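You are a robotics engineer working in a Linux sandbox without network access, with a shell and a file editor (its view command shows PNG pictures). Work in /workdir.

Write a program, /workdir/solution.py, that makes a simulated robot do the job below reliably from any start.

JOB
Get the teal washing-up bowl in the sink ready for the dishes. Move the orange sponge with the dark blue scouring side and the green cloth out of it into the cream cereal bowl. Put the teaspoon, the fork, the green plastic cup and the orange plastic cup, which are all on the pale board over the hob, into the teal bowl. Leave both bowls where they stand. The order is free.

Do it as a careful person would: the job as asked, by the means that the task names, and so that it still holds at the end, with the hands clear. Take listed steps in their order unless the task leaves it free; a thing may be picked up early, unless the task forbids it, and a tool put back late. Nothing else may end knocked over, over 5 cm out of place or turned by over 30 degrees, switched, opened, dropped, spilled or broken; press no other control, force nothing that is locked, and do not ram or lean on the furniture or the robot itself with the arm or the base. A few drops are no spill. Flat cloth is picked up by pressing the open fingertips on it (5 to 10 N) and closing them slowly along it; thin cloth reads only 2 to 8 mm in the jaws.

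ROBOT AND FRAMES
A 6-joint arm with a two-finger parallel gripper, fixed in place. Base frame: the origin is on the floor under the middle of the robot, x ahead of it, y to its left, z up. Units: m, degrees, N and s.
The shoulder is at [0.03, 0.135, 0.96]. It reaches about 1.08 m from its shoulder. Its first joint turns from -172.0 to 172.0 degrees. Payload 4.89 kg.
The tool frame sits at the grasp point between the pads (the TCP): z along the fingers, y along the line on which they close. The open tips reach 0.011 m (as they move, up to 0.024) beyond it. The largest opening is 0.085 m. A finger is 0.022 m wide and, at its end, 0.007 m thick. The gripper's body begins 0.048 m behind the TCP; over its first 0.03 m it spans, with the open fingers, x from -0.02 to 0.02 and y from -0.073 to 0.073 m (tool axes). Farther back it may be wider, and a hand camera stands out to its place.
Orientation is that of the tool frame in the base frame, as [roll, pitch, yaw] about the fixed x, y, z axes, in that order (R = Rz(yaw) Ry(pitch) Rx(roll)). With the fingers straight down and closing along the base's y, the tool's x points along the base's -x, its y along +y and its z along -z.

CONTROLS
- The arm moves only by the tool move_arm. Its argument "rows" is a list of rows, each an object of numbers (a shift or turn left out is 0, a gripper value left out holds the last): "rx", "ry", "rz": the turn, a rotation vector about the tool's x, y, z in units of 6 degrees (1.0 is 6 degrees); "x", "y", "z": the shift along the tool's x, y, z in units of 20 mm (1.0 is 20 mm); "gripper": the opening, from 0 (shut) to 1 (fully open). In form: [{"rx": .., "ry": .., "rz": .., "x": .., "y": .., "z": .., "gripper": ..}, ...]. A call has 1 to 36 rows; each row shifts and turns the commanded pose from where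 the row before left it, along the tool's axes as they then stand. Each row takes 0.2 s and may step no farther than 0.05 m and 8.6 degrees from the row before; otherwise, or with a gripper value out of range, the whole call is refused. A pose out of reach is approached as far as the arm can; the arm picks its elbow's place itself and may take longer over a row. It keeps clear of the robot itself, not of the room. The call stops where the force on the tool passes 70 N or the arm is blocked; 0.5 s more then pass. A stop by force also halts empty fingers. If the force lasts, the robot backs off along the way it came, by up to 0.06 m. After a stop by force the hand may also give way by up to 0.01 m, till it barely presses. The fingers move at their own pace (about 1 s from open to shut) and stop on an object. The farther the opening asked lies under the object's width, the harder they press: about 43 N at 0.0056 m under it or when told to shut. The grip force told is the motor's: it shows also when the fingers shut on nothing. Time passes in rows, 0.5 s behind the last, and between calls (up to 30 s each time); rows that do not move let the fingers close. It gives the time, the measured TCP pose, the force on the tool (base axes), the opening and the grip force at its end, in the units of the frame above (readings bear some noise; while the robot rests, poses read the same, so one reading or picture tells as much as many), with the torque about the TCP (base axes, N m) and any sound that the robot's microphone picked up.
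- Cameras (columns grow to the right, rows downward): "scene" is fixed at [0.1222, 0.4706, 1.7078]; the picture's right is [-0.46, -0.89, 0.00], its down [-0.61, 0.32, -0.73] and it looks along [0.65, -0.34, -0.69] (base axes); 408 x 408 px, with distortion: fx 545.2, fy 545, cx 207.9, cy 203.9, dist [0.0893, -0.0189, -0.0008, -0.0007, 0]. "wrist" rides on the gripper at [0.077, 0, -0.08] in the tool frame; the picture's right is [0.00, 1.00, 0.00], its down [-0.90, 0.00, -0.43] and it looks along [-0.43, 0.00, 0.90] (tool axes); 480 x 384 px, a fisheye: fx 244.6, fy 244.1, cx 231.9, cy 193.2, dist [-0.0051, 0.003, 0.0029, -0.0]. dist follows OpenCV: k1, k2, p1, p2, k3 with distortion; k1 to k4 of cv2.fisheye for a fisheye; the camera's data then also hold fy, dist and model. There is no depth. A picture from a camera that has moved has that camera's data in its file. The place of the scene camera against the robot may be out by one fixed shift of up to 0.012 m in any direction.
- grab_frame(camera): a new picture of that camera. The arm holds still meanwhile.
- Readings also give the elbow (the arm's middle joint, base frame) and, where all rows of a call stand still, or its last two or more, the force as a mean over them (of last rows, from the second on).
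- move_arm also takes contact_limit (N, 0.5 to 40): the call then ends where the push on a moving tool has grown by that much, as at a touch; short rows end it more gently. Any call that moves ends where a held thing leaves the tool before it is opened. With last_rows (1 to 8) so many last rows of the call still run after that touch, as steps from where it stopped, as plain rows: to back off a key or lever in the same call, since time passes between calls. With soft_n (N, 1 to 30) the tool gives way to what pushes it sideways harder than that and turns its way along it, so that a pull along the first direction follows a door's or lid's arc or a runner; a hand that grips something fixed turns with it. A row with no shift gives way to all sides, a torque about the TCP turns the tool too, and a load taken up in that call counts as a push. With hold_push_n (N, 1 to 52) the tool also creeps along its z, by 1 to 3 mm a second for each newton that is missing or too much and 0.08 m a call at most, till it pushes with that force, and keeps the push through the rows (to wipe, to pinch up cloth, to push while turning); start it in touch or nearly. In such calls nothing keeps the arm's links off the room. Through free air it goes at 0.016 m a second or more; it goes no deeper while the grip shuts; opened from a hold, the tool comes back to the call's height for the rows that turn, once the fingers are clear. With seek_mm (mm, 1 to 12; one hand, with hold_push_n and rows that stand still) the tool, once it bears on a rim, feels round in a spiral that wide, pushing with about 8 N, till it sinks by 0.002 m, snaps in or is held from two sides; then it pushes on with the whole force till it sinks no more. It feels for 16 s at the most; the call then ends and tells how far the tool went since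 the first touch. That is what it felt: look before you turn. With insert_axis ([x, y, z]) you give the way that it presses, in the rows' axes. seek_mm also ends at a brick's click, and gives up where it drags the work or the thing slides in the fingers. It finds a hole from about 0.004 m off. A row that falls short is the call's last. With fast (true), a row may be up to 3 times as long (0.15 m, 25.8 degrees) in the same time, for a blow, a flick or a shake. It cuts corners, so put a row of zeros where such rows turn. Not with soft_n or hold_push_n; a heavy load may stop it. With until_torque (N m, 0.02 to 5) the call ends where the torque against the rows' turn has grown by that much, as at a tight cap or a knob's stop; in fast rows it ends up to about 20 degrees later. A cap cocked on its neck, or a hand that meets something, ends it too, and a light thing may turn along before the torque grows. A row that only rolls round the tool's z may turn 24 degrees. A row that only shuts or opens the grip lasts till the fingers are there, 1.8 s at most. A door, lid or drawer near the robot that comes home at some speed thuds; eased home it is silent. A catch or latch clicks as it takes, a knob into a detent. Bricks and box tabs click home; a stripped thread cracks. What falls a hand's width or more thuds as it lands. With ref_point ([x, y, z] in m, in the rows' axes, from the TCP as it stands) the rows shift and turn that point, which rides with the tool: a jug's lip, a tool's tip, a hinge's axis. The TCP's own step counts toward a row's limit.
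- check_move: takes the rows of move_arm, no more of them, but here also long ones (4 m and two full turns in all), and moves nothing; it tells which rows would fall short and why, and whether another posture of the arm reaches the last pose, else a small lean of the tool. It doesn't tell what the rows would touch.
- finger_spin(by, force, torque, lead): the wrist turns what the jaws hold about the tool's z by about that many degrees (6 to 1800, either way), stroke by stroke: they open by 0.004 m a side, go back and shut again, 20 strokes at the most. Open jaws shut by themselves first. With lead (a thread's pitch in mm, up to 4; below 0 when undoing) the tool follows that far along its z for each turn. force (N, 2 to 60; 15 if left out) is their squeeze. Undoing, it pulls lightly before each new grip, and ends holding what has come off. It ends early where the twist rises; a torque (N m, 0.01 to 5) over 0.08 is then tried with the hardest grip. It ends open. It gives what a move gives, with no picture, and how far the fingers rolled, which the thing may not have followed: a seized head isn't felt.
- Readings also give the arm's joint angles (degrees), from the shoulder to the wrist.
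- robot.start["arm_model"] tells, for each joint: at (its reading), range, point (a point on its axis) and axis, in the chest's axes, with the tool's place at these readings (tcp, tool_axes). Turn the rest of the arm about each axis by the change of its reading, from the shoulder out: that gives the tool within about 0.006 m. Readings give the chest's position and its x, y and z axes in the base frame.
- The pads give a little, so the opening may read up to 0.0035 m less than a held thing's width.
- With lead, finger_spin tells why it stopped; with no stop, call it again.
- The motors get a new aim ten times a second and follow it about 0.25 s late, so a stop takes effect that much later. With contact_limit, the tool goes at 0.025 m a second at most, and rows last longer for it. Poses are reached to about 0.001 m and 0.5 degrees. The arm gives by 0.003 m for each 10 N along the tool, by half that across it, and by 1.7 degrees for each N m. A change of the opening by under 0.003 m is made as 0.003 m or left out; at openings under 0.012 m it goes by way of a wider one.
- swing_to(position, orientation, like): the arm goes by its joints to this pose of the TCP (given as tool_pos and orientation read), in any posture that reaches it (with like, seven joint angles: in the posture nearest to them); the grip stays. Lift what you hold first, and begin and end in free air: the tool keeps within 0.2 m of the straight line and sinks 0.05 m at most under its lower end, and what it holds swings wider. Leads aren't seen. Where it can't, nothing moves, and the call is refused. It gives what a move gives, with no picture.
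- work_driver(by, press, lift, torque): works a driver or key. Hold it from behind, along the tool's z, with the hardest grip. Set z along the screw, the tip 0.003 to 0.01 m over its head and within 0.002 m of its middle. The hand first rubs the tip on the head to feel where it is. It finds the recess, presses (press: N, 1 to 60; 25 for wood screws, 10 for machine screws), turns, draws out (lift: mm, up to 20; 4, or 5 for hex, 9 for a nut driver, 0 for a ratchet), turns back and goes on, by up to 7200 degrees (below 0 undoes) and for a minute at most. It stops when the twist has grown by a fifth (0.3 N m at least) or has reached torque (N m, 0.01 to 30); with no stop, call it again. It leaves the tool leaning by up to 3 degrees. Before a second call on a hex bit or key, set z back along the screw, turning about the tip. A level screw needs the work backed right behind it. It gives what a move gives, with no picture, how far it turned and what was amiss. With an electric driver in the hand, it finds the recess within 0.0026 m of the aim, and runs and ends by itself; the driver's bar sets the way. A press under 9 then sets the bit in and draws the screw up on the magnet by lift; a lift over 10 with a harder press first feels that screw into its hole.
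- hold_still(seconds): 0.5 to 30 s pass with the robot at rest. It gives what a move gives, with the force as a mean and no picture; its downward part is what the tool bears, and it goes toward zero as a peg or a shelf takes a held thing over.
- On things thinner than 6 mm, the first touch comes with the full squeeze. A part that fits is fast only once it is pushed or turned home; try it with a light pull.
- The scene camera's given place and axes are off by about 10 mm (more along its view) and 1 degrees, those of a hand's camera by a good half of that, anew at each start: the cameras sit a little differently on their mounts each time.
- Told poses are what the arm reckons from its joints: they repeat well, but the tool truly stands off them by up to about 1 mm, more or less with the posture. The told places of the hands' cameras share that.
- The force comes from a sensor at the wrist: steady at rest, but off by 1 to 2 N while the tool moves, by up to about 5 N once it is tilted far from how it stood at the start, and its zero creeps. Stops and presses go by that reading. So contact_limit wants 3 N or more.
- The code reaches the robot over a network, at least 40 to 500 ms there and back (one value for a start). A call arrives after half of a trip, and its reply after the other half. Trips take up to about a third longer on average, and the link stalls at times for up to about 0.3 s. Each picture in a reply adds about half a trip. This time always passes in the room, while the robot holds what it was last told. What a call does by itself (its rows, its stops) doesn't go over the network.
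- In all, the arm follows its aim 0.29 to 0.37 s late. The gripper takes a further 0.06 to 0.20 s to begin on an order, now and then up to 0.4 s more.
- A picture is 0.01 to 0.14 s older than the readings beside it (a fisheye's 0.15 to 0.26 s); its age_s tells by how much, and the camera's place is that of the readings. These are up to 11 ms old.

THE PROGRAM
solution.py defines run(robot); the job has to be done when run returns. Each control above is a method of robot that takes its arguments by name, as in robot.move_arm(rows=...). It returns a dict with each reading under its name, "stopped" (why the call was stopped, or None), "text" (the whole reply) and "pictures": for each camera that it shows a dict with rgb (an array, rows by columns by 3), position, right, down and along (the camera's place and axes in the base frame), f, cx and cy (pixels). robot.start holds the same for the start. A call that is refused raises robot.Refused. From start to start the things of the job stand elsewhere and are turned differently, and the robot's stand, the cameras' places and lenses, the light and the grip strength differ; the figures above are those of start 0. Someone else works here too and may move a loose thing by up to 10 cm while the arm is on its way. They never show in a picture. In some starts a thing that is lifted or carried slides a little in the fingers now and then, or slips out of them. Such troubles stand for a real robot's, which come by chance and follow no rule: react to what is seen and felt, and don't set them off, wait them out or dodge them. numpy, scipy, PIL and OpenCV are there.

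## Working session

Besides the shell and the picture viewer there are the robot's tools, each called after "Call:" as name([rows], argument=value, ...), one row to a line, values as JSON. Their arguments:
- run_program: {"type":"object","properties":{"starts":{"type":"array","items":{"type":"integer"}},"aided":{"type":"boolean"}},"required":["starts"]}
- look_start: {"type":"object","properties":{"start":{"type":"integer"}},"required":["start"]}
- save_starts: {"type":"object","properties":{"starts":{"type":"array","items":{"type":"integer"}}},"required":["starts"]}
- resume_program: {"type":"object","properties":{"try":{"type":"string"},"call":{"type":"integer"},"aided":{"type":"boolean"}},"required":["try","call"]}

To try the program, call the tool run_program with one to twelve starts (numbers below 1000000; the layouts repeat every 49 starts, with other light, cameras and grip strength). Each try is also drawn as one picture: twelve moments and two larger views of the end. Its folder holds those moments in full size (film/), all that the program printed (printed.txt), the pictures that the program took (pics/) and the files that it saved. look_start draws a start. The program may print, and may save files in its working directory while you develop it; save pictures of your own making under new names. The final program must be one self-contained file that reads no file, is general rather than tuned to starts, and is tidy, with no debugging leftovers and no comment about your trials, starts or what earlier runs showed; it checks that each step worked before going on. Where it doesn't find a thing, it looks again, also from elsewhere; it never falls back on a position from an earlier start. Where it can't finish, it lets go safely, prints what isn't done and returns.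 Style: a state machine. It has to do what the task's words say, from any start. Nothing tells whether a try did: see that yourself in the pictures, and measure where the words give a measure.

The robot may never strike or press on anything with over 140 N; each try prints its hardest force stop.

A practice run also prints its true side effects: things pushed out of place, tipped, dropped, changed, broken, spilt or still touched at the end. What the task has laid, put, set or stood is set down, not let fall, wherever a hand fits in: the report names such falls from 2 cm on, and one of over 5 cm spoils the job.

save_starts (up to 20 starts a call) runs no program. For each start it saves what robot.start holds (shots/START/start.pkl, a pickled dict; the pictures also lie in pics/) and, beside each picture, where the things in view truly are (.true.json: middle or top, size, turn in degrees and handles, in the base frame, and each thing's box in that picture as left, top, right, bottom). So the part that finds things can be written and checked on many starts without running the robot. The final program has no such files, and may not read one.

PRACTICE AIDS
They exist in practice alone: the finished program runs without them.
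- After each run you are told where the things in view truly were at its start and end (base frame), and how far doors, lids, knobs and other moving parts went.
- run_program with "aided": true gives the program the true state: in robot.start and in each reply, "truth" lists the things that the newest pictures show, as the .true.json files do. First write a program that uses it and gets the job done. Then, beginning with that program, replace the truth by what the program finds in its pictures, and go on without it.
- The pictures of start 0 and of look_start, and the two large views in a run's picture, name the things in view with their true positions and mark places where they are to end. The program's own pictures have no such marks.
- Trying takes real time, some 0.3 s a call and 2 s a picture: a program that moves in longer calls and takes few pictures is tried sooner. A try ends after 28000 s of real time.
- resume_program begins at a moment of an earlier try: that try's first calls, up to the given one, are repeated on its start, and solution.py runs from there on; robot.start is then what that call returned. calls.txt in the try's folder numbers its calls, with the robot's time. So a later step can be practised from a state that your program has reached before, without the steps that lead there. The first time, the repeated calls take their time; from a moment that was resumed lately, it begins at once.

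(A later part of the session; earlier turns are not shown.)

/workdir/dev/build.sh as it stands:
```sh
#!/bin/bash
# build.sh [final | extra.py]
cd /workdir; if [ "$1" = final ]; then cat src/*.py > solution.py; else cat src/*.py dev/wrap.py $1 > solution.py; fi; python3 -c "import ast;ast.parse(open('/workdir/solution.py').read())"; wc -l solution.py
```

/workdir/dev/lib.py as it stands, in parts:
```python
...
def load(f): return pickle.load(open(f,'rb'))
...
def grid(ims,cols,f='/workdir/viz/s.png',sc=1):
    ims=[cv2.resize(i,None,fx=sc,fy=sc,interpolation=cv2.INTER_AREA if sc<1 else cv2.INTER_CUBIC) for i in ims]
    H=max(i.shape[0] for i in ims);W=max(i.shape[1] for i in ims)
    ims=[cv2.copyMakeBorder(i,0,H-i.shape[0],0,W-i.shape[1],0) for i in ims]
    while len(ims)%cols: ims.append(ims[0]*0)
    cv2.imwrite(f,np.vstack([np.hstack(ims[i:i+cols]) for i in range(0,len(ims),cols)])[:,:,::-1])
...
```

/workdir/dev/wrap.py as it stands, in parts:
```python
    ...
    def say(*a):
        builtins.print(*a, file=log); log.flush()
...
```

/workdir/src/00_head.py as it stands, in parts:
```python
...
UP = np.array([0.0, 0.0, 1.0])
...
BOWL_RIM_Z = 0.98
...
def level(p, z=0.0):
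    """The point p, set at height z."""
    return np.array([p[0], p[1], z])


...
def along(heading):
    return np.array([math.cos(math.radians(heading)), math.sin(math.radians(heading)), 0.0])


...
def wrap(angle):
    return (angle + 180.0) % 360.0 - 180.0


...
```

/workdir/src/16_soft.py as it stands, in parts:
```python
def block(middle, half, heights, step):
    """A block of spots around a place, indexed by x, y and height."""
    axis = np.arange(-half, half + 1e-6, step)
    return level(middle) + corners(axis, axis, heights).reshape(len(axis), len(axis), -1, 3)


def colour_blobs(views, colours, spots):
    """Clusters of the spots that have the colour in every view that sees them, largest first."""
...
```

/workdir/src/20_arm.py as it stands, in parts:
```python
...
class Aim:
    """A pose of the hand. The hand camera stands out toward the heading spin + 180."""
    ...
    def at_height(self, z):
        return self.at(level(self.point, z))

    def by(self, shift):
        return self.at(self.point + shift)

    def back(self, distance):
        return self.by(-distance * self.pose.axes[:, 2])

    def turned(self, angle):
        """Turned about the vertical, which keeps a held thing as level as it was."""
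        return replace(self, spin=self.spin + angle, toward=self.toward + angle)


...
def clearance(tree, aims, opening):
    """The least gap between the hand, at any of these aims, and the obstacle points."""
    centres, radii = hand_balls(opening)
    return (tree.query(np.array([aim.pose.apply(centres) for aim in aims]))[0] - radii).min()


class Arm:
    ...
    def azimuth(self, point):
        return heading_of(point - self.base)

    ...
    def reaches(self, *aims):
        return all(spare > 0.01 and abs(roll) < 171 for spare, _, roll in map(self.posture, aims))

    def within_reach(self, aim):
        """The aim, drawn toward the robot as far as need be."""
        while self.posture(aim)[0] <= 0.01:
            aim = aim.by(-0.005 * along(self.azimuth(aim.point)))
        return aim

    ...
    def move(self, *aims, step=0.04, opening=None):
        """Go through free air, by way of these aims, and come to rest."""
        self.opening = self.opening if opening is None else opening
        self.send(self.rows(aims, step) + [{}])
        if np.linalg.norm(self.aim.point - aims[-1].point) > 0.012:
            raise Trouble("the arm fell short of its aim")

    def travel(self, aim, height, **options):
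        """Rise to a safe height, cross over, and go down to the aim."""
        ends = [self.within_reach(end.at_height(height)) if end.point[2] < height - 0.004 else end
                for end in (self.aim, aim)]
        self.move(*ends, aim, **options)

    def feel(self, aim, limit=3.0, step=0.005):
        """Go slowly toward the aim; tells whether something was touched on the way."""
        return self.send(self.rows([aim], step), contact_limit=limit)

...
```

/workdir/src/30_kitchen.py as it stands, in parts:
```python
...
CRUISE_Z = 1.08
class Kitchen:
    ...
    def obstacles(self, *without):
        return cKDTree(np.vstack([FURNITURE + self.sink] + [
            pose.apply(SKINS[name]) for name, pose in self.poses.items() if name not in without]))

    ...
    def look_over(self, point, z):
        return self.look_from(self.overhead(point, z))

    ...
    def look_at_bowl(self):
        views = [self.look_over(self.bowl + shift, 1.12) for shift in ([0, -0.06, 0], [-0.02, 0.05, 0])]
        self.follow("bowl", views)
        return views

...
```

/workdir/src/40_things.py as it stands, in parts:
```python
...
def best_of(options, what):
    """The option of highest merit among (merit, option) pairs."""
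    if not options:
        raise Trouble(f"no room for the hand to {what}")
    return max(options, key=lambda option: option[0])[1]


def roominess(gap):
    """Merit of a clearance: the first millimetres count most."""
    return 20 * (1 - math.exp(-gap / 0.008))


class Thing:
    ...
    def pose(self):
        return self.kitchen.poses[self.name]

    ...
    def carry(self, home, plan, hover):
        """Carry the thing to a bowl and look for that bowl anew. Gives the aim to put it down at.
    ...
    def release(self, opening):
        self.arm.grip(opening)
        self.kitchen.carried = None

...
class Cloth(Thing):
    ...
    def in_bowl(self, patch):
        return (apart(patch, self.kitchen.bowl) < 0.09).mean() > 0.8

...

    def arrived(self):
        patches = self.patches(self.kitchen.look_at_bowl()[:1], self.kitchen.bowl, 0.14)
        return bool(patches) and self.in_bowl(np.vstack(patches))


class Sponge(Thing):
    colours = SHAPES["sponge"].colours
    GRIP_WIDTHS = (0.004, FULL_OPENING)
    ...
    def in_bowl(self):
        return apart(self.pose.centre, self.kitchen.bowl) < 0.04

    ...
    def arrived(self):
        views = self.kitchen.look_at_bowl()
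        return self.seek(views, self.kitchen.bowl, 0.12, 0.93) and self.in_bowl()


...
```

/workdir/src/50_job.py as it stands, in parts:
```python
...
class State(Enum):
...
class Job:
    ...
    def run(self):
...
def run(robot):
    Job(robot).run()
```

View /workdir/viz/s.png

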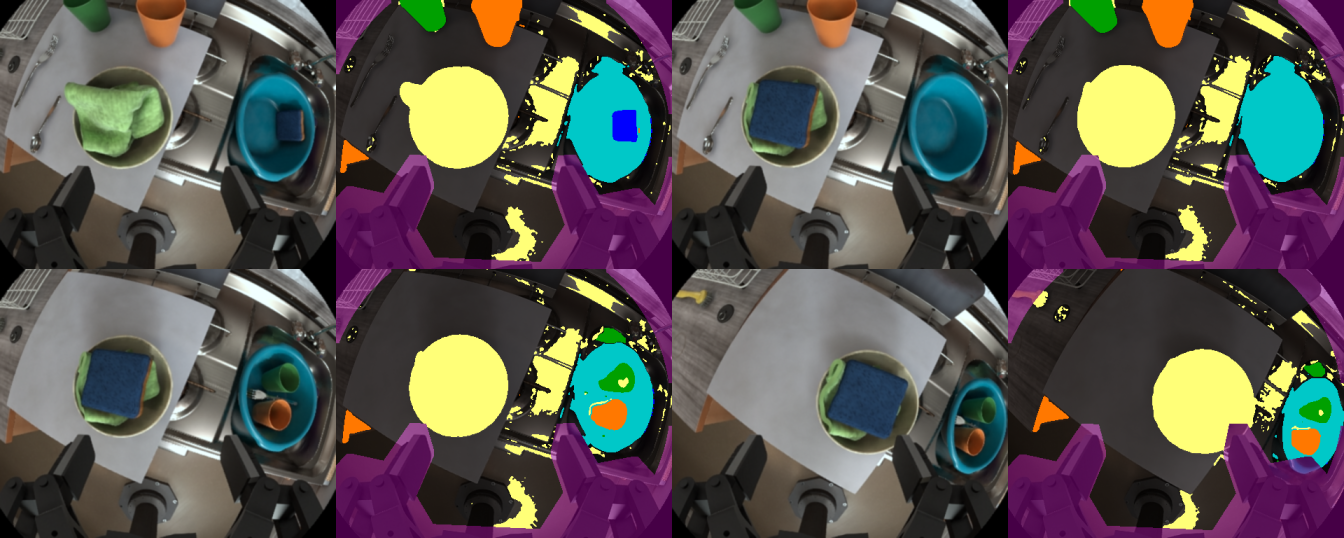

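```bash
cd /workdir && ls runs | sed 's/_start.*//' | sort | uniq -c | tr '\n' ';'; for f in dev/e*.py dev/x1.py; do echo "== $f $(wc -l < $f)"; head -c 300 $f | tr '\n' ' '; echo; done; ls shots | head -60 | tr '\n' ' '; python3 - <<'EOF'
import json,glob
f=sorted(glob.glob('/workdir/start0/pics/*.json'));print(f)
f=sorted(glob.glob('/workdir/shots/0/pics/*wrist*true.json'));print(f)
for t in json.load(open(f[0])) if isinstance(json.load(open(f[0])),list) else json.load(open(f[0])).get('things',[]):
    print(t)
EOF
```

```text
      1 002;      1 005;      1 006;      1 007;      1 008;      1 009;      1 010;      1 011;      1 012;      1 013;     12 014;      1 015;      1 016;      8 017;      2 018;      8 019;== dev/e1.py 10
def run(robot):     h=H(robot); print(str(robot.start['truth'])[:300])     h.go([.5,.2,1.22],orient(-80)); print(h.rep['text']); print(h.rep.keys())     h.go([.6,.28,1.18],orient(-150,20,15)); r=h.pic(); print(r.keys(),r['text']); h.pic('scene')     h.go([.7,.28,1.12],orient(-150,25,15)); h.pic();h.
== dev/e10.py 14
def run(robot):     h=H(robot); h.g=1     pickle.dump(robot.start,open('start.pkl','wb'))     W=np.array(h.T('washing-up bowl')['centre'])*[1,1,0]     def look(p,spin,lean):         p=W+p; az=math.degrees(math.atan2(p[1],p[0]-.06))         R=orient(az+spin,lean,az+spin+180 if abs(spin)>120 else az) 
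== dev/e2.py 22
def run(robot):     h=H(robot)     c=np.array(h.T('microfibre cloth')['centre']); b=np.array(h.T('cereal bowl')['centre'])     h.go([.55,.0,1.2],orient(-80))     R=orient(-172,8,-10)     h.go([c[0]-.03,c[1],1.05],R,g=.7)     h.go([c[0]-.005,c[1]-.005,.86],R)     h.go([c[0]-.005,c[1]-.005,.77],R,cont
== dev/e3.py 33
def run(robot):     print(list(robot.start.keys()))     if 'arm_model' not in robot.start:         robot.start['arm_model']=pickle.load(open('/workdir/shots/4/start.pkl','rb'))['arm_model']     h=H(robot)     W=np.array([.816,-.161,0]); b=np.array([.682,.187,0])     u=unit([.072,.031,.002]); v=unit(
== dev/e4.py 44
def run(robot):     h=H(robot)     W=np.array([.816,-.161,0]); b=np.array([.682,.187,0])     top=np.array([.8495,-.2395,.8625]); out=unit([.39,-.92,0])     h.go([.72,-.16,1.05],orient(-80,10,0))     R=orient(23,8,23)     p=top-out*.005     h.go(p+[-.03,0,.1],R,g=.04/.085)     h.go(p+UP*.03,R); h.pic
== dev/e5.py 33
def run(robot):     h=H(robot); h.g=0     W=np.array([.816,-.161,0]); b=np.array([.682,.187,0])     R=orient(-150,0,0)     h.go(b+UP*1.04,R,step=.01)     h.go(b+UP*.98,orient(-90),step=.01)     h.go(b+UP*.94,contact_limit=6); h.tell('microfibre cloth')     h.grip(.3,2); h.go(b+UP*1.07,step=.02); h.t
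== dev/e6.py 22
def run(robot):     h=H(robot); h.g=0     W=np.array([.816,-.161,0]); b=np.array([.682,.187,0])     top=np.array([.8495,-.2395,.8625]); out=unit([.39,-.92,0])     h.go([.72,-.16,1.05],orient(-20,10,0))     R=orient(23,8,23)     p=top+out*.002     h.go(p+[-.03,0,.1],R,g=0)     h.go(p+UP*.035,R)     h
== dev/e7.py 31
def run(robot):     h=H(robot); h.g=0     W=np.array([.816,-.161,0]); b=np.array([.682,.187,0])     top=np.array([.8495,-.2395,.8625]); out=unit([.39,-.92,0])     h.go([.72,-.16,1.05],orient(-20,10,0))     R=orient(23,8,23)     p=top+out*.002     h.go(p+[-.03,0,.1],R,g=0)     for d in (.026,):      
== dev/e8.py 19
def run(robot):     h=H(robot); h.g=0     W=np.array([.816,-.161,0])     def pose():         t=h.T('scouring sponge',robot.grab_frame(camera='wrist')); k=np.array(t['corners']); e=k[1]-k[0]+k[2]-k[3]; a=math.degrees(math.atan2(e[1],e[0]))         return k.mean(0),a     for d,w1 in ((.024,.02),(.018,
== dev/e9.py 23
def run(robot):     h=H(robot); h.g=0     W=np.array([.816,-.161,0]); b=np.array([.682,.187,0]); out=unit([.39,-.92,0])     R=orient(23,8,23)     top=np.array([.8405,-.218,.862])     h.go(top+UP*.05,R,g=.05/.085)     h.go(top-UP*.003,contact_limit=4); h.pic()     for w in (.025,.01): h.grip(w/.085,1
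== dev/x1.py 23
  def run(robot):     k=Kitchen(robot); arm=k.arm     def T(name,i=0):         t=[x for x in robot.grab_frame(camera='wrist')['truth'] if x['name']==name]         return min(t,key=lambda x:apart(x['centre'],arm.aim.point))     arm.move(Aim(np.array([.62,.3,1.15]),0))     for name,xs in (('fork',(-.0
0 1 10 11 12 13 14 15 16 17 18 19 2 20 21 22 23 24 25 26 27 28 29 3 30 31 32 33 34 35 36 37 38 39 4 40 41 42 43 44 45 46 47 48 5 6 7 8 9 ['/workdir/start0/pics/000_scene.json', '/workdir/start0/pics/000_wrist.json']
['/workdir/shots/0/pics/000_wrist.true.json']
{'name': 'scouring sponge', 'centre': [0.845, -0.229, 0.819], 'corners': [[0.891, -0.234, 0.855], [0.872, -0.194, 0.783], [0.8, -0.223, 0.781], [0.818, -0.266, 0.854]], 'top_z': 0.863, 'box': [91, 266, 109, 284]}
{'name': 'cereal bowl', 'centre': [0.736, 0.152, 0.946], 'size': [0.15, 0.148, 0.068], 'yaw': 0.0, 'tilt': 0, 'foot_top_z': [0.912, 0.98], 'box': [179, 282, 246, 328]}
{'name': 'microfibre cloth', 'centre': [0.824, -0.138, 0.792], 'corners': [[0.904, -0.193, 0.812], [0.874, -0.09, 0.802], [0.74, -0.108, 0.805], [0.747, -0.216, 0.793]], 'top_z': 0.842, 'own_corners': [[0.768, -0.074, 0.842], [0.739, -0.21, 0.805], [0.875, -0.146, 0.812], [0.897, -0.11, 0.824]], 'lies_open': 0.41}
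{'name': 'teaspoon', 'centre': [0.682, 0.306, 0.919], 'size': [0.14, 0.029, 0.014], 'yaw': -158.0, 'tilt': 0, 'foot_top_z': [0.912, 0.926], 'handles': [[0.7, 0.313, 0.919]], 'box': [265, 259, 287, 295]}
{'name': 'washing-up bowl', 'centre': [0.816, -0.161, 0.824], 'size': [0.262, 0.274, 0.108], 'yaw': -87.0, 'tilt': 0, 'foot_top_z': [0.77, 0.878], 'box': [76, 249, 158, 315]}
{'name': 'fork', 'centre': [0.762, 0.408, 0.923], 'size': [0.195, 0.025, 0.022], 'yaw': -175.0, 'tilt': 0, 'foot_top_z': [0.912, 0.934], 'handles': [[0.789, 0.41, 0.919]], 'box': [304, 275, 319, 317]}
{'name': 'plastic cup', 'centre': [0.869, 0.163, 0.962], 'size': [0.074, 0.072, 0.1], 'yaw': 78.0, 'tilt': 0, 'foot_top_z': [0.912, 1.012]}
{'name': 'plastic cup', 'centre': [0.837, 0.315, 0.962], 'size': [0.074, 0.072, 0.1], 'yaw': 96.0, 'tilt': 0, 'foot_top_z': [0.912, 1.012], 'box': [263, 307, 287, 323]}
```

```bash
cd /workdir && python3 - <<'EOF'
import re
p='src/40_things.py'; s=open(p).read()
s=s.replace('''    def arrived(self):
        patches = self.patches(self.kitchen.look_at_bowl()[:1], self.kitchen.bowl, 0.14)
        return bool(patches) and self.in_bowl(np.vstack(patches))
''','''    def arrived(self):
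        """Whatever shows of the cloth has to lie within the bowl's rim."""
        views = self.kitchen.look_at_bowl()
        spots = block(self.kitchen.bowl, 0.12, (BOWL_RIM_Z,), 0.002)
        patches = colour_blobs(views[:1], self.colours, spots)
        return bool(patches) and self.in_bowl(np.vstack(patches))
''')
open(p,'w').write(s)
EOF
cat > dev/x3.py <<'EOF'


def experiment(job):
    V = int(os.getcwd().split('start')[-1]) % 4
    say('# variant', V)
    job.things = [job.things[1], job.things[0]]
    def tell(k):
        k.look_at_bowl()
        for t in job.box['truth']:
            if t['name'] in ('scouring sponge', 'microfibre cloth'): say('# T', t)
    def plan_lay(self, bowl):
        tree, options = self.kitchen.obstacles("bowl"), []
        lean, short = (12, 0.036) if V == 2 else (35, 0.03)
        for toward, spin in itertools.product(range(-90, 136, 15), (-90, 90)):
            aim = Aim(level(bowl, 0.99) - short * along(toward), toward + spin, lean, toward)
            path = [aim, aim.back(0.06), aim.by(UP * 0.1)]
            if self.arm.reaches(*path):
                options.append((roominess(clearance(tree, path, 0.036) - 0.015) - abs(toward - 90) / 30 - abs(wrap(aim.spin)) / 30, aim))
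        return best_of(options, "lay the sponge down")
    def splace(self):
        arm = self.arm
        aim = self.carry("bowl", self.plan_lay, lambda aim: aim.by(UP * 0.12))
        arm.move(aim.by(UP * 0.05), step=0.02)
        arm.feel(aim.by(UP * -0.015), 3)
        self.kitchen.carried = None
        upper = aim.pose.axes[:, 1] * np.sign(aim.pose.axes[2, 1])
        arm.move(arm.aim.by(0.008 * upper), step=0.003, opening=0.036)
        arm.move(arm.aim.back(0.05), step=0.01)
        tell(self.kitchen)
        if V != 2:
            bowl = self.kitchen.bowl
            aim = Aim(level(bowl, 1.06) - 0.015 * along(aim.toward), arm.azimuth(bowl) + 80)
            arm.travel(aim, 1.07, opening=0.02); arm.move(aim.at_height(1.02)); arm.feel(aim.at_height(0.96), 6); arm.move(aim.at_height(CRUISE_Z), step=0.02)
            tell(self.kitchen)
    Sponge.plan_lay, Sponge.place = plan_lay, splace
    def place(self):
        arm, spin = self.arm, self.arm.azimuth(self.kitchen.bowl) - 160
        aim = self.carry("bowl", lambda bowl: Aim(level(bowl, 1.05), spin), lambda aim: aim.by(0.09 * along(spin)).at_height(self.CARRY_Z))
        above = Aim(level(aim.point, self.CARRY_Z - 0.02), spin, 10, spin + 160)
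        arm.move(arm.within_reach(above), step=0.02)
        low = aim.turned(190 if V == 1 else 60).at_height(BOWL_RIM_Z + 0.015)
        if V == 2: low = low.by([0, 0.012, 0])
        if V == 1: arm.move(aim.at_height(1.07), aim.turned(20).at_height(1.03), low, step=0.008)
        else: arm.move(aim.at_height(1.07), low, step=0.008)
        arm.feel(low.at_height(0.945), 12 if V == 3 else 6)
        self.release(0.055 if V == 3 else 0.026)
        arm.move(low.at_height(1.07), step=0.02)
        tell(self.kitchen)
    Cloth.place = place
    job.review = lambda: State.PARK
    job.run()
EOF
dev/build.sh dev/x3.py
```

```text
1555 solution.py
```

Call:
run_program(starts=[0,1,2,3], aided=true)

```text
start 0: the program ran to its end; ended at 177 s after 81 calls; force stops 0; side effects: none; picture: runs/020_start0/film.png
truly, at the start (base frame, m): scouring sponge middle [0.845, -0.229, 0.819]; cereal bowl middle [0.736, 0.152, 0.946], turned 0.0 degrees; microfibre cloth middle [0.824, -0.138, 0.792], its own corners [[0.768, -0.074, 0.842], [0.739, -0.21, 0.805], [0.875, -0.146, 0.812], [0.897, -0.11, 0.824]], 41% lying open; teaspoon middle [0.682, 0.306, 0.919], turned -158.0 degrees; washing-up bowl middle [0.816, -0.161, 0.824], turned -87.0 degrees; fork middle [0.762, 0.408, 0.923], turned -175.0 degrees; plastic cup middle [0.869, 0.163, 0.962], turned 78.0 degrees; plastic cup middle [0.837, 0.315, 0.962], turned 96.0 degrees
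truly, at the end (base frame, m): scouring sponge middle [0.737, 0.143, 0.955]; cereal bowl middle [0.736, 0.152, 0.946], turned 1.0 degrees; microfibre cloth middle [0.739, 0.146, 0.987], its own corners [[0.742, 0.096, 0.948], [0.726, 0.093, 0.992], [0.783, 0.123, 0.975], [0.708, 0.172, 0.926]], 27% lying open; teaspoon middle [0.682, 0.306, 0.919], turned -158.0 degrees; washing-up bowl middle [0.816, -0.161, 0.824], turned -87.0 degrees; fork middle [0.762, 0.408, 0.923], turned -175.0 degrees; plastic cup middle [0.869, 0.163, 0.962], turned 78.0 degrees; plastic cup middle [0.837, 0.315, 0.962], turned 96.0 degrees
truly, parts that move: flame guard turns from 0 (shut) to 94 (open) degrees: 94 at the start, 94 to 94 on the way, 94 at the end; rear ring knob turns from 0 (shut) to 150 (open) degrees: 0 at the start, 0 to 0 on the way, 0 at the end; front ring knob turns from 0 (shut) to 150 (open) degrees: 0 at the start, 0 to 0 on the way, 0 at the end; large ring knob turns from 0 (shut) to 150 (open) degrees: 0 at the start, 0 to 0 on the way, 0 at the end; folding leaf turns from 0 (shut) to 165 (open) degrees: -0 at the start, -0 to -0 on the way, -0 at the end; sink plug's pull ring turns from 0 (shut) to 180 (open) degrees: -0 at the start, -0 to -0 on the way, -0 at the end; tap spout turns from 0 (shut) to 90 (open) degrees: 0 at the start, 0 to 0 on the way, 0 at the end; hot tap turns from 0 (shut) to 120 (open) degrees: 0 at the start, 0 to 0 on the way, 0 at the end
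The job is done.

start 1: the program ran to its end; ended at 260 s after 110 calls; force stops 0; side effects: none; picture: runs/020_start1/film.png
truly, at the start (base frame, m): scouring sponge middle [0.895, -0.229, 0.819]; cereal bowl middle [0.74, 0.18, 0.946], turned -90.0 degrees; microfibre cloth middle [0.874, -0.138, 0.792], its own corners [[0.818, -0.074, 0.842], [0.789, -0.21, 0.805], [0.925, -0.146, 0.812], [0.947, -0.11, 0.824]], 41% lying open; teaspoon middle [0.711, 0.33, 0.919], turned 9.0 degrees; washing-up bowl middle [0.866, -0.161, 0.824], turned -87.0 degrees; fork middle [0.722, 0.408, 0.923], turned -165.0 degrees; plastic cup middle [0.866, 0.163, 0.962], turned 96.0 degrees; plastic cup middle [0.876, 0.383, 0.962], turned -174.0 degrees
truly, at the end (base frame, m): scouring sponge middle [0.74, 0.17, 0.955]; cereal bowl middle [0.74, 0.18, 0.946], turned -90.0 degrees; microfibre cloth middle [0.737, 0.196, 0.983], its own corners [[0.685, 0.15, 0.971], [0.785, 0.136, 0.993], [0.8, 0.193, 0.969], [0.767, 0.198, 0.962]], 23% lying open; teaspoon middle [0.711, 0.33, 0.919], turned 9.0 degrees; washing-up bowl middle [0.867, -0.163, 0.824], turned -87.0 degrees; fork middle [0.722, 0.408, 0.923], turned -165.0 degrees; plastic cup middle [0.866, 0.163, 0.962], turned 96.0 degrees; plastic cup middle [0.876, 0.383, 0.962], turned -174.0 degrees
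truly, parts that move: flame guard turns from 0 (shut) to 94 (open) degrees: 94 at the start, 94 to 94 on the way, 94 at the end; rear ring knob turns from 0 (shut) to 150 (open) degrees: 0 at the start, 0 to 0 on the way, 0 at the end; front ring knob turns from 0 (shut) to 150 (open) degrees: 0 at the start, 0 to 0 on the way, 0 at the end; folding leaf turns from 0 (shut) to 165 (open) degrees: -0 at the start, -0 to -0 on the way, -0 at the end; large ring knob turns from 0 (shut) to 150 (open) degrees: 0 at the start, 0 to 0 on the way, 0 at the end; sink plug's pull ring turns from 0 (shut) to 180 (open) degrees: -0 at the start, -0 to -0 on the way, -0 at the end; worktop lid turns from 0 (shut) to 97 (open) degrees: 97 at the start, 97 to 97 on the way, 97 at the end; tap spout turns from 0 (shut) to 90 (open) degrees: 0 at the start, 0 to 0 on the way, 0 at the end
VERIFY: the sponge is not seen in its bowl
VERIFY: the sponge is not seen in its bowl
The job is done.

start 2: the program ran to its end; ended at 271 s after 127 calls; force stops 0; side effects: none; picture: runs/020_start2/film.png
truly, at the start (base frame, m): scouring sponge middle [0.845, -0.179, 0.819]; cereal bowl middle [0.671, 0.24, 0.946], turned 37.0 degrees; microfibre cloth middle [0.824, -0.088, 0.792], its own corners [[0.768, -0.024, 0.842], [0.739, -0.16, 0.805], [0.875, -0.096, 0.812], [0.897, -0.06, 0.824]], 41% lying open; teaspoon middle [0.69, 0.38, 0.919], turned 0.0 degrees; washing-up bowl middle [0.816, -0.111, 0.824], turned -87.0 degrees; fork middle [0.647, 0.462, 0.923], turned -10.0 degrees; plastic cup middle [0.848, 0.172, 0.962], turned -170.0 degrees; plastic cup middle [0.859, 0.339, 0.962], turned -172.0 degrees
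truly, at the end (base frame, m): scouring sponge middle [0.676, 0.211, 0.966]; cereal bowl middle [0.671, 0.239, 0.946], turned 37.0 degrees; microfibre cloth middle [0.682, 0.258, 0.973], its own corners [[0.61, 0.225, 0.968], [0.692, 0.219, 1.011], [0.727, 0.242, 0.961], [0.715, 0.229, 0.935]], 14% lying open; teaspoon middle [0.69, 0.38, 0.919], turned 0.0 degrees; washing-up bowl middle [0.816, -0.111, 0.824], turned -87.0 degrees; fork middle [0.647, 0.462, 0.923], turned -10.0 degrees; plastic cup middle [0.848, 0.172, 0.962], turned -170.0 degrees; plastic cup middle [0.859, 0.339, 0.962], turned -172.0 degrees; hob cover board middle [0.737, 0.329, 0.906], turned -93.0 degrees
truly, parts that move: flame guard turns from 0 (shut) to 94 (open) degrees: 94 at the start, 94 to 94 on the way, 94 at the end; front ring knob turns from 0 (shut) to 150 (open) degrees: 0 at the start, 0 to 0 on the way, 0 at the end; rear ring knob turns from 0 (shut) to 150 (open) degrees: 0 at the start, 0 to 0 on the way, 0 at the end; folding leaf turns from 0 (shut) to 165 (open) degrees: -0 at the start, -0 to -0 on the way, -0 at the end; large ring knob turns from 0 (shut) to 150 (open) degrees: 0 at the start, 0 to 0 on the way, 0 at the end; sink plug's pull ring turns from 0 (shut) to 180 (open) degrees: -0 at the start, -0 to -0 on the way, -0 at the end; worktop lid turns from 0 (shut) to 97 (open) degrees: 97 at the start, 97 to 97 on the way, 97 at the end; tap spout turns from 0 (shut) to 90 (open) degrees: 0 at the start, 0 to 0 on the way, 0 at the end
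VERIFY: the sponge is not seen in its bowl
VERIFY: the sponge is not seen in its bowl
VERIFY: the sponge is not seen in its bowl
VERIFY: the sponge is not seen in its bowl
The job is done.

start 3: the program ran to its end; ended at 190 s after 81 calls; force stops 0; side effects: none; picture: runs/020_start3/film.png
truly, at the start (base frame, m): scouring sponge middle [0.895, -0.179, 0.819]; cereal bowl middle [0.717, 0.221, 0.946], turned 169.0 degrees; microfibre cloth middle [0.874, -0.088, 0.792], its own corners [[0.818, -0.024, 0.842], [0.789, -0.16, 0.805], [0.925, -0.096, 0.812], [0.947, -0.06, 0.824]], 41% lying open; teaspoon middle [0.86, 0.343, 0.919], turned -175.0 degrees; washing-up bowl middle [0.866, -0.11, 0.824], turned -87.0 degrees; fork middle [0.725, 0.434, 0.923], turned 2.0 degrees; plastic cup middle [0.929, 0.21, 0.962], turned 94.0 degrees; plastic cup middle [0.903, 0.428, 0.962], turned -53.0 degrees
truly, at the end (base frame, m): scouring sponge middle [0.715, 0.211, 0.954]; cereal bowl middle [0.717, 0.221, 0.946], turned 169.0 degrees; microfibre cloth middle [0.728, 0.233, 0.985], its own corners [[0.658, 0.194, 0.971], [0.717, 0.133, 0.988], [0.761, 0.216, 0.953], [0.762, 0.228, 0.935]], 31% lying open; teaspoon middle [0.86, 0.343, 0.919], turned -175.0 degrees; washing-up bowl middle [0.866, -0.111, 0.824], turned -87.0 degrees; fork middle [0.725, 0.434, 0.923], turned 2.0 degrees; plastic cup middle [0.929, 0.21, 0.962], turned 94.0 degrees; plastic cup middle [0.903, 0.428, 0.962], turned -53.0 degrees
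truly, parts that move: flame guard turns from 0 (shut) to 94 (open) degrees: 94 at the start, 94 to 94 on the way, 94 at the end; rear ring knob turns from 0 (shut) to 150 (open) degrees: 0 at the start, 0 to 0 on the way, 0 at the end; front ring knob turns from 0 (shut) to 150 (open) degrees: 0 at the start, 0 to 0 on the way, 0 at the end; folding leaf turns from 0 (shut) to 165 (open) degrees: -0 at the start, -0 to -0 on the way, -0 at the end; large ring knob turns from 0 (shut) to 150 (open) degrees: 0 at the start, 0 to 0 on the way, 0 at the end; tap spout turns from 0 (shut) to 90 (open) degrees: 0 at the start, 0 to 0 on the way, 0 at the end; worktop lid turns from 0 (shut) to 97 (open) degrees: 97 at the start, 97 to 97 on the way, 97 at the end; sink plug's pull ring turns from 0 (shut) to 180 (open) degrees: -0 at the start, -0 to -0 on the way, -0 at the end
The job is done.
```

```bash
cd /workdir && for s in 0 1 2 3; do echo == $s; grep "^# T" runs/020_start$s/log.txt | python3 -c "
import sys
for l in sys.stdin:
    t=eval(l[4:]); print(t['name'][-6:],t['centre'],t['top_z'],[c[2] for c in t['corners']])
" | tail -5; done; python3 - <<'EOF'
exec(open('/workdir/dev/lib.py').read())
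ims=[]
for s in range(4):
    fs=sorted(glob.glob(f'/workdir/runs/020_start{s}/f*_wrist.pkl'))
    ims+=[load(fs[-2])['rgb'][60:330,90:390]]
for s in (71,59,104,89):
    L=open(f'/workdir/runs/019_start{s}/log.txt').read().split('# Moving the teaspoon')[0]
    n=[l.split()[2] for l in L.split('\n') if ' picture ' in l][-2]
    d=load(f'/workdir/runs/019_start{s}/f{int(n):02d}_wrist.pkl'); ims+=[d['rgb'][60:330,90:390]]
    for t in d['truth']:
        if t['name'] in('scouring sponge','microfibre cloth'): print(s,t['name'][-6:],t['centre'],t['top_z'],[c[2] for c in t['corners']])
grid(ims,4,sc=1.1)
EOF
```

```text
== 0
 cloth [0.824, -0.138, 0.792] 0.842 [0.81, 0.802, 0.805, 0.793]
sponge [0.736, 0.142, 0.957] 0.984 [0.96, 0.951, 0.954, 0.961]
 cloth [0.824, -0.138, 0.792] 0.842 [0.81, 0.802, 0.805, 0.793]
sponge [0.737, 0.143, 0.955] 0.978 [0.965, 0.952, 0.954, 0.962]
 cloth [0.739, 0.146, 0.987] 1.033 [0.999, 0.974, 0.99, 0.997]
== 1
 cloth [0.875, -0.144, 0.791] 0.842 [0.824, 0.836, 0.806, 0.793]
sponge [0.74, 0.171, 0.957] 0.984 [0.959, 0.951, 0.956, 0.961]
 cloth [0.875, -0.144, 0.791] 0.842 [0.824, 0.836, 0.806, 0.793]
sponge [0.74, 0.17, 0.955] 0.981 [0.967, 0.95, 0.953, 0.965]
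 cloth [0.737, 0.196, 0.983] 1.035 [0.993, 0.991, 0.999, 0.992]
== 2
sponge [0.673, 0.214, 0.966] 1.011 [0.985, 0.934, 0.946, 0.996]
 cloth [0.824, -0.092, 0.791] 0.842 [0.824, 0.836, 0.806, 0.788]
sponge [0.676, 0.211, 0.966] 1.01 [0.985, 0.934, 0.945, 0.995]
 cloth [0.682, 0.258, 0.973] 1.023 [1.005, 0.967, 0.968, 0.992]
== 3
 cloth [0.874, -0.092, 0.791] 0.842 [0.824, 0.836, 0.806, 0.815]
sponge [0.715, 0.211, 0.957] 0.986 [0.958, 0.948, 0.957, 0.964]
 cloth [0.874, -0.092, 0.791] 0.842 [0.824, 0.836, 0.806, 0.815]
sponge [0.715, 0.211, 0.954] 0.981 [0.962, 0.948, 0.957, 0.965]
 cloth [0.728, 0.233, 0.985] 1.023 [1.017, 0.993, 0.99, 0.989]
71 sponge [0.757, 0.172, 0.988] 1.019 [1.001, 0.982, 0.974, 0.991]
71  cloth [0.768, 0.154, 0.952] 0.997 [0.99, 0.94, 0.974, 0.972]
59 sponge [0.706, 0.18, 0.987] 1.016 [0.998, 0.982, 0.976, 0.99]
59  cloth [0.709, 0.162, 0.95] 0.998 [0.973, 0.953, 0.976, 0.991]
104 sponge [0.798, 0.128, 0.986] 1.005 [0.984, 0.987, 0.989, 0.988]
104  cloth [0.809, 0.13, 0.948] 0.982 [0.974, 0.954, 0.958, 0.971]
89 sponge [0.655, 0.223, 0.977] 1.004 [0.985, 0.973, 0.97, 0.975]
89  cloth [0.676, 0.232, 0.949] 0.997 [0.982, 0.966, 0.949, 0.978]Traceback (most recent call last):
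  File "<string>", line 4, in <module>
    t=eval(l[4:]); print(t['name'][-6:],t['centre'],t['top_z'],[c[2] for c in t['corners']])
  File "<string>", line 1
    e job is done.
      ^^^
SyntaxError: invalid syntax
Traceback (most recent call last):
  File "<string>", line 4, in <module>
    t=eval(l[4:]); print(t['name'][-6:],t['centre'],t['top_z'],[c[2] for c in t['corners']])
  File "<string>", line 1
    e job is done.
      ^^^
SyntaxError: invalid syntax
Traceback (most recent call last):
  File "<string>", line 4, in <module>
    t=eval(l[4:]); print(t['name'][-6:],t['centre'],t['top_z'],[c[2] for c in t['corners']])
  File "<string>", line 1
    e job is done.
      ^^^
SyntaxError: invalid syntax
Traceback (most recent call last):
  File "<string>", line 4, in <module>
    t=eval(l[4:]); print(t['name'][-6:],t['centre'],t['top_z'],[c[2] for c in t['corners']])
  File "<string>", line 1
    e job is done.
      ^^^
SyntaxError: invalid syntax
```

View /workdir/viz/s.png

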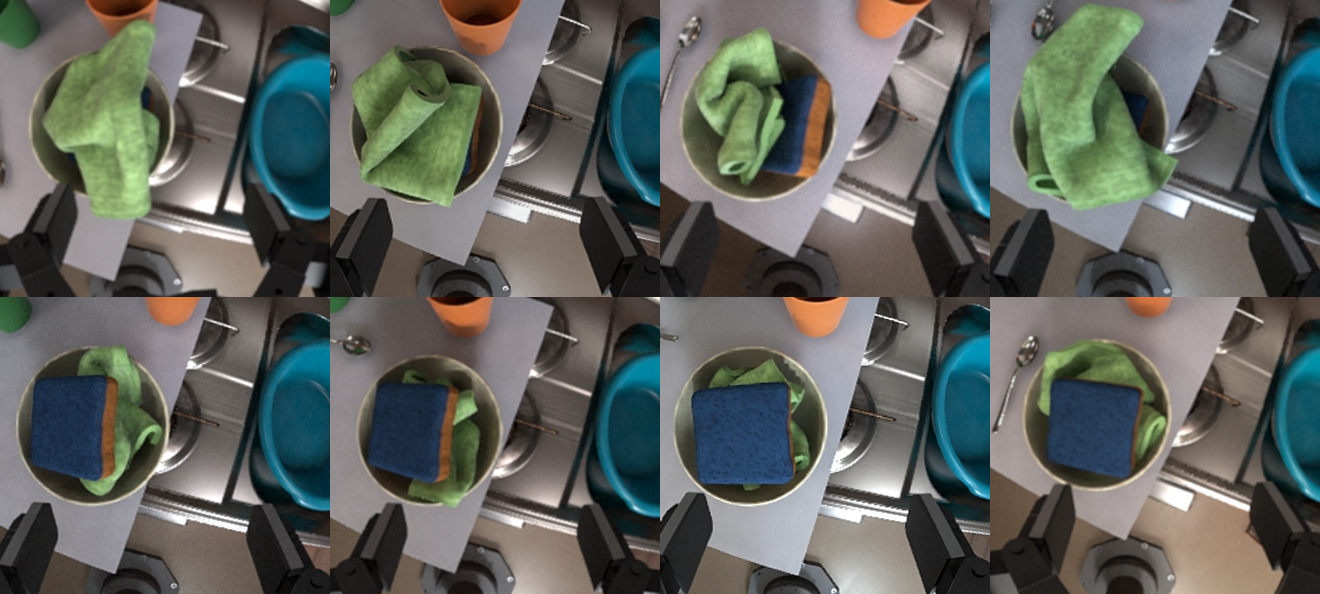

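```bash
cd /workdir && cat > dev/x3.py <<'EOF'


def experiment(job):
    V = int(os.getcwd().split('start')[-1]) % 4
    say('# variant', V)
    job.things = [job.things[1], job.things[0]]
    box = {}
    def tell(k):
        k.look_over(k.bowl + [0, -.03, 0], 1.12)
        for t in job.box['truth']:
            if t['name'] in ('scouring sponge', 'microfibre cloth'): say('#T', t)
    def plan_lay(self, bowl):
        tree, options = self.kitchen.obstacles("bowl"), []
        lean, short = ((12, 0.036), (12, 0.036), (5, 0.034), (18, 0.042))[V]
        for toward, spin in itertools.product(range(-90, 136, 15), (-90, 90)):
            aim = Aim(level(bowl, 0.99) - short * along(toward), toward + spin, lean, toward)
            path = [aim, aim.back(0.06), aim.by(UP * 0.1)]
            if self.arm.reaches(*path):
                options.append((roominess(clearance(tree, path, 0.036) - 0.015) - abs(toward - 90) / 30 - abs(wrap(aim.spin)) / 30, aim))
        return best_of(options, "lay the sponge down")
    def splace(self):
        arm = self.arm
        aim = self.carry("bowl", self.plan_lay, lambda aim: aim.by(UP * 0.12))
        box['toward'] = aim.toward
        arm.move(aim.by(UP * 0.05), step=0.02)
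        arm.feel(aim.by(UP * -0.015), 3)
        self.kitchen.carried = None
        upper = aim.pose.axes[:, 1] * np.sign(aim.pose.axes[2, 1])
        arm.move(arm.aim.by(0.008 * upper), step=0.003, opening=0.036)
        arm.move(arm.aim.back(0.05), step=0.01)
        tell(self.kitchen)
    Sponge.plan_lay, Sponge.place = plan_lay, splace
    Sponge.arrived = Cloth.arrived = lambda self: True
    def place(self):
        arm, spin = self.arm, self.arm.azimuth(self.kitchen.bowl) - 160
        off = along(box['toward'])
        aim = self.carry("bowl", lambda bowl: Aim(level(bowl, 1.05), spin), lambda aim: aim.by(0.09 * along(spin)).at_height(self.CARRY_Z))
        above = Aim(level(aim.point, self.CARRY_Z - 0.02), spin, 10, spin + 160)
        arm.move(arm.within_reach(above), step=0.02)
        low = aim.turned((190, 60, 120, 60)[V]).at_height(BOWL_RIM_Z + 0.005).by((0.016, 0.016, 0.012, 0.022)[V] * off)
        if V == 0: arm.move(aim.at_height(1.07), aim.turned(20).at_height(1.03).by(.01 * off), low, step=0.008)
        elif V == 3: arm.move(aim.at_height(1.07).by(-.01 * off), low, step=0.008)
        else: arm.move(aim.at_height(1.07).by(.008 * off), low, step=0.008)
        arm.feel(low.at_height(0.935), 6)
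        self.release(0.026)
        arm.move(low.at_height(1.07), step=0.02)
        tell(self.kitchen)
        if V in (1, 2):
            p = Aim(level(self.kitchen.bowl, 1.06) + 0.02 * off, box['toward'])
            arm.travel(p, 1.07, opening=0.05); arm.move(p.at_height(1.03)); arm.feel(p.at_height(0.955), 8); arm.move(p.at_height(CRUISE_Z), step=0.02)
            tell(self.kitchen)
    Cloth.place = place
    job.review = job.park = lambda: State.DONE
    job.run()
EOF
cat > dev/t19.py <<'EOF'
exec(open('/workdir/dev/lib.py').read())
ims=[]
for r in sorted(glob.glob(f'/workdir/runs/{sys.argv[1]}_start*'),key=lambda f:int(f.split('start')[1])):
    print(r.split('/')[-1],end=' ')
    for l in open(r+'/log.txt'):
        if l.startswith('#T'):
            t=eval(l[3:])
            if t['centre'][2]>.9: print('|',t['name'][-6:],t['centre'][2],t['top_z'],end=' ')
    print()
    fs=sorted(glob.glob(r+'/f*_wrist.pkl')); ims+=[load(fs[-1])['rgb'][60:330,90:390]]
grid(ims,4,sc=.9)
EOF
dev/build.sh dev/x3.py
```

```text
1558 solution.py
```

Call:
run_program(starts=[4,5,6,7], aided=true)

```text
start 4: the program ran to its end; ended at 135 s after 59 calls; force stops 0; side effects: none; picture: runs/021_start4/film.png
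truly, at the start (base frame, m): scouring sponge middle [0.845, -0.229, 0.819]; cereal bowl middle [0.682, 0.187, 0.946], turned -51.0 degrees; microfibre cloth middle [0.824, -0.138, 0.792], its own corners [[0.768, -0.074, 0.842], [0.739, -0.21, 0.805], [0.875, -0.146, 0.812], [0.897, -0.11, 0.824]], 41% lying open; teaspoon middle [0.711, 0.346, 0.919], turned 158.0 degrees; washing-up bowl middle [0.816, -0.16, 0.824], turned -87.0 degrees; fork middle [0.69, 0.42, 0.923], turned 0.0 degrees; plastic cup middle [0.874, 0.111, 0.962], turned 174.0 degrees; plastic cup middle [0.87, 0.305, 0.962], turned 151.0 degrees
truly, at the end (base frame, m): scouring sponge middle [0.675, 0.166, 0.96]; cereal bowl middle [0.682, 0.186, 0.946], turned -50.0 degrees; microfibre cloth middle [0.676, 0.206, 0.977], its own corners [[0.648, 0.101, 1.011], [0.728, 0.183, 0.954], [0.719, 0.194, 0.948], [0.721, 0.138, 0.985]], 26% lying open; teaspoon middle [0.711, 0.346, 0.919], turned 158.0 degrees; washing-up bowl middle [0.816, -0.161, 0.824], turned -87.0 degrees; fork middle [0.69, 0.42, 0.923], turned 0.0 degrees; plastic cup middle [0.874, 0.111, 0.962], turned 174.0 degrees; plastic cup middle [0.87, 0.305, 0.962], turned 151.0 degrees; hob cover board middle [0.737, 0.279, 0.906], turned -93.0 degrees; flame guard middle [0.982, 0.264, 0.978], turned to 94.0 degrees (shut 0.0, open 94.0)
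truly, parts that move: flame guard turns from 0 (shut) to 94 (open) degrees: 94 at the start, 94 to 94 on the way, 94 at the end; front ring knob turns from 0 (shut) to 150 (open) degrees: 0 at the start, 0 to 0 on the way, 0 at the end; folding leaf turns from 0 (shut) to 165 (open) degrees: -0 at the start, -0 to -0 on the way, -0 at the end; sink plug's pull ring turns from 0 (shut) to 180 (open) degrees: -0 at the start, -0 to -0 on the way, -0 at the end; worktop lid turns from 0 (shut) to 97 (open) degrees: 97 at the start, 97 to 97 on the way, 97 at the end; tap spout turns from 0 (shut) to 90 (open) degrees: 0 at the start, 0 to 0 on the way, 0 at the end; hot tap turns from 0 (shut) to 120 (open) degrees: 0 at the start, 0 to 0 on the way, 0 at the end; cold tap turns from 0 (shut) to 120 (open) degrees: 0 at the start, 0 to 0 on the way, 0 at the end
The job is done.

start 5: the program ran to its end; ended at 187 s after 66 calls; force stops 0; side effects: none; picture: runs/021_start5/film.png
truly, at the start (base frame, m): scouring sponge middle [0.895, -0.229, 0.819]; cereal bowl middle [0.74, 0.18, 0.946], turned -90.0 degrees; microfibre cloth middle [0.874, -0.138, 0.792], its own corners [[0.818, -0.074, 0.842], [0.789, -0.21, 0.805], [0.925, -0.146, 0.812], [0.947, -0.11, 0.824]], 41% lying open; teaspoon middle [0.676, 0.301, 0.919], turned 166.0 degrees; washing-up bowl middle [0.866, -0.161, 0.824], turned -87.0 degrees; fork middle [0.72, 0.403, 0.923], turned 179.0 degrees; plastic cup middle [0.894, 0.19, 0.962], turned -50.0 degrees; plastic cup middle [0.887, 0.355, 0.962], turned 58.0 degrees
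truly, at the end (base frame, m): scouring sponge middle [0.742, 0.148, 0.967]; cereal bowl middle [0.74, 0.18, 0.946], turned -90.0 degrees; microfibre cloth middle [0.741, 0.201, 0.966], its own corners [[0.732, 0.149, 0.923], [0.709, 0.132, 1.015], [0.776, 0.184, 0.957], [0.798, 0.145, 0.977]], 23% lying open; teaspoon middle [0.676, 0.301, 0.919], turned 166.0 degrees; washing-up bowl middle [0.866, -0.162, 0.824], turned -87.0 degrees; fork middle [0.72, 0.403, 0.923], turned 179.0 degrees; plastic cup middle [0.894, 0.19, 0.962], turned -50.0 degrees; plastic cup middle [0.887, 0.355, 0.962], turned 58.0 degrees; hob cover board middle [0.787, 0.279, 0.906], turned -93.0 degrees; flame guard middle [1.032, 0.264, 0.978], turned to 94.0 degrees (shut 0.0, open 94.0); folding leaf middle [1.129, 0.0, 1.091], turned to -0.0 degrees (shut 0.0, open 165.0)
truly, parts that move: flame guard turns from 0 (shut) to 94 (open) degrees: 94 at the start, 94 to 94 on the way, 94 at the end; rear ring knob turns from 0 (shut) to 150 (open) degrees: 0 at the start, 0 to 0 on the way, 0 at the end; front ring knob turns from 0 (shut) to 150 (open) degrees: 0 at the start, 0 to 0 on the way, 0 at the end; large ring knob turns from 0 (shut) to 150 (open) degrees: 0 at the start, 0 to 0 on the way, 0 at the end; folding leaf turns from 0 (shut) to 165 (open) degrees: -0 at the start, -0 to -0 on the way, -0 at the end; sink plug's pull ring turns from 0 (shut) to 180 (open) degrees: -0 at the start, -0 to -0 on the way, -0 at the end; worktop lid turns from 0 (shut) to 97 (open) degrees: 97 at the start, 97 to 97 on the way, 97 at the end; tap spout turns from 0 (shut) to 90 (open) degrees: 0 at the start, 0 to 0 on the way, 0 at the end
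The job is done.

start 6: the program ran to its end; ended at 170 s after 67 calls; force stops 0; side effects: none; picture: runs/021_start6/film.png
truly, at the start (base frame, m): scouring sponge middle [0.945, -0.279, 0.819]; cereal bowl middle [0.805, 0.127, 0.946], turned -11.0 degrees; microfibre cloth middle [0.924, -0.188, 0.792], its own corners [[0.868, -0.124, 0.842], [0.839, -0.26, 0.805], [0.975, -0.196, 0.812], [0.997, -0.16, 0.824]], 41% lying open; teaspoon middle [0.899, 0.339, 0.919], turned 87.0 degrees; washing-up bowl middle [0.916, -0.211, 0.824], turned -87.0 degrees; fork middle [0.763, 0.377, 0.923], turned -160.0 degrees; plastic cup middle [0.954, 0.098, 0.962], turned -4.0 degrees; plastic cup middle [0.988, 0.285, 0.962], turned -98.0 degrees
truly, at the end (base frame, m): scouring sponge middle [0.799, 0.142, 0.954]; cereal bowl middle [0.805, 0.131, 0.946], turned -3.0 degrees; microfibre cloth middle [0.814, 0.145, 0.986], its own corners [[0.789, 0.073, 0.954], [0.852, 0.107, 0.954], [0.832, 0.141, 0.967], [0.783, 0.116, 0.967]], 30% lying open; teaspoon middle [0.899, 0.339, 0.919], turned 87.0 degrees; washing-up bowl middle [0.916, -0.211, 0.824], turned -87.0 degrees; fork middle [0.763, 0.377, 0.923], turned -159.0 degrees; plastic cup middle [0.954, 0.098, 0.962], turned -4.0 degrees; plastic cup middle [0.988, 0.285, 0.962], turned -98.0 degrees; hob cover board middle [0.837, 0.229, 0.906], turned -93.0 degrees; flame guard middle [1.082, 0.214, 0.978], turned to 94.0 degrees (shut 0.0, open 94.0); front ring knob middle [0.718, 0.05, 0.749], turned to 0.0 degrees (shut 0.0, open 150.0); rear ring knob middle [0.718, 0.14, 0.749], turned to 0.0 degrees (shut 0.0, open 150.0); large ring knob middle [0.718, 0.23, 0.749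], turned to 0.0 degrees (shut 0.0, open 150.0); folding leaf middle [1.179, -0.05, 1.091], turned to -0.0 degrees (shut 0.0, open 165.0)
truly, parts that move: flame guard turns from 0 (shut) to 94 (open) degrees: 94 at the start, 94 to 94 on the way, 94 at the end; front ring knob turns from 0 (shut) to 150 (open) degrees: 0 at the start, 0 to 0 on the way, 0 at the end; rear ring knob turns from 0 (shut) to 150 (open) degrees: 0 at the start, 0 to 0 on the way, 0 at the end; large ring knob turns from 0 (shut) to 150 (open) degrees: 0 at the start, 0 to 0 on the way, 0 at the end; folding leaf turns from 0 (shut) to 165 (open) degrees: -0 at the start, -0 to -0 on the way, -0 at the end; sink plug's pull ring turns from 0 (shut) to 180 (open) degrees: -0 at the start, -0 to -0 on the way, -0 at the end; worktop lid turns from 0 (shut) to 97 (open) degrees: 97 at the start, 97 to 97 on the way, 97 at the end; tap spout turns from 0 (shut) to 90 (open) degrees: 0 at the start, 0 to 0 on the way, 0 at the end
The job is done.

start 7: the program ran to its end; ended at 134 s after 58 calls; force stops 0; side effects: none; picture: runs/021_start7/film.png
truly, at the start (base frame, m): scouring sponge middle [0.895, -0.229, 0.819]; cereal bowl middle [0.721, 0.183, 0.946], turned 31.0 degrees; microfibre cloth middle [0.874, -0.138, 0.792], its own corners [[0.818, -0.074, 0.842], [0.789, -0.21, 0.805], [0.925, -0.146, 0.812], [0.947, -0.11, 0.824]], 41% lying open; teaspoon middle [0.763, 0.343, 0.919], turned 175.0 degrees; washing-up bowl middle [0.866, -0.16, 0.824], turned -87.0 degrees; fork middle [0.74, 0.42, 0.923], turned 0.0 degrees; plastic cup middle [0.923, 0.145, 0.962], turned 115.0 degrees; plastic cup middle [0.934, 0.428, 0.962], turned -83.0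 degrees
truly, at the end (base frame, m): scouring sponge middle [0.719, 0.164, 0.959]; cereal bowl middle [0.721, 0.183, 0.946], turned 31.0 degrees; microfibre cloth middle [0.718, 0.187, 0.985], its own corners [[0.641, 0.104, 1.005], [0.736, 0.114, 0.996], [0.754, 0.169, 0.979], [0.739, 0.121, 0.968]], 29% lying open; teaspoon middle [0.763, 0.343, 0.919], turned 175.0 degrees; washing-up bowl middle [0.866, -0.162, 0.824], turned -87.0 degrees; fork middle [0.74, 0.42, 0.923], turned 0.0 degrees; plastic cup middle [0.923, 0.145, 0.962], turned 115.0 degrees; plastic cup middle [0.934, 0.428, 0.962], turned -83.0 degrees; hob cover board middle [0.787, 0.279, 0.906], turned -93.0 degrees; flame guard middle [1.032, 0.264, 0.978], turned to 94.0 degrees (shut 0.0, open 94.0)
truly, parts that move: flame guard turns from 0 (shut) to 94 (open) degrees: 94 at the start, 94 to 94 on the way, 94 at the end; rear ring knob turns from 0 (shut) to 150 (open) degrees: 0 at the start, 0 to 0 on the way, 0 at the end; large ring knob turns from 0 (shut) to 150 (open) degrees: 0 at the start, 0 to 0 on the way, 0 at the end; folding leaf turns from 0 (shut) to 165 (open) degrees: -0 at the start, -0 to -0 on the way, -0 at the end; sink plug's pull ring turns from 0 (shut) to 180 (open) degrees: -0 at the start, -0 to -0 on the way, -0 at the end; worktop lid turns from 0 (shut) to 97 (open) degrees: 97 at the start, 97 to 97 on the way, 97 at the end; tap spout turns from 0 (shut) to 90 (open) degrees: 0 at the start, 0 to 0 on the way, 0 at the end; hot tap turns from 0 (shut) to 120 (open) degrees: 0 at the start, 0 to 0 on the way, 0 at the end
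The job is done.
```

```bash
cd /workdir && python3 dev/t19.py 021
```

```text
021_start4 | sponge 0.968 1.014 | sponge 0.96 0.999 |  cloth 0.977 1.02 
021_start5 | sponge 0.965 1.008 | sponge 0.966 1.008 |  cloth 0.97 1.023 | sponge 0.967 1.008 |  cloth 0.966 1.022 
021_start6 | sponge 0.972 1.023 | sponge 0.955 0.99 |  cloth 0.989 1.019 | sponge 0.954 0.987 |  cloth 0.986 1.018 
021_start7 | sponge 0.965 1.008 | sponge 0.959 0.998 |  cloth 0.985 1.023 
```

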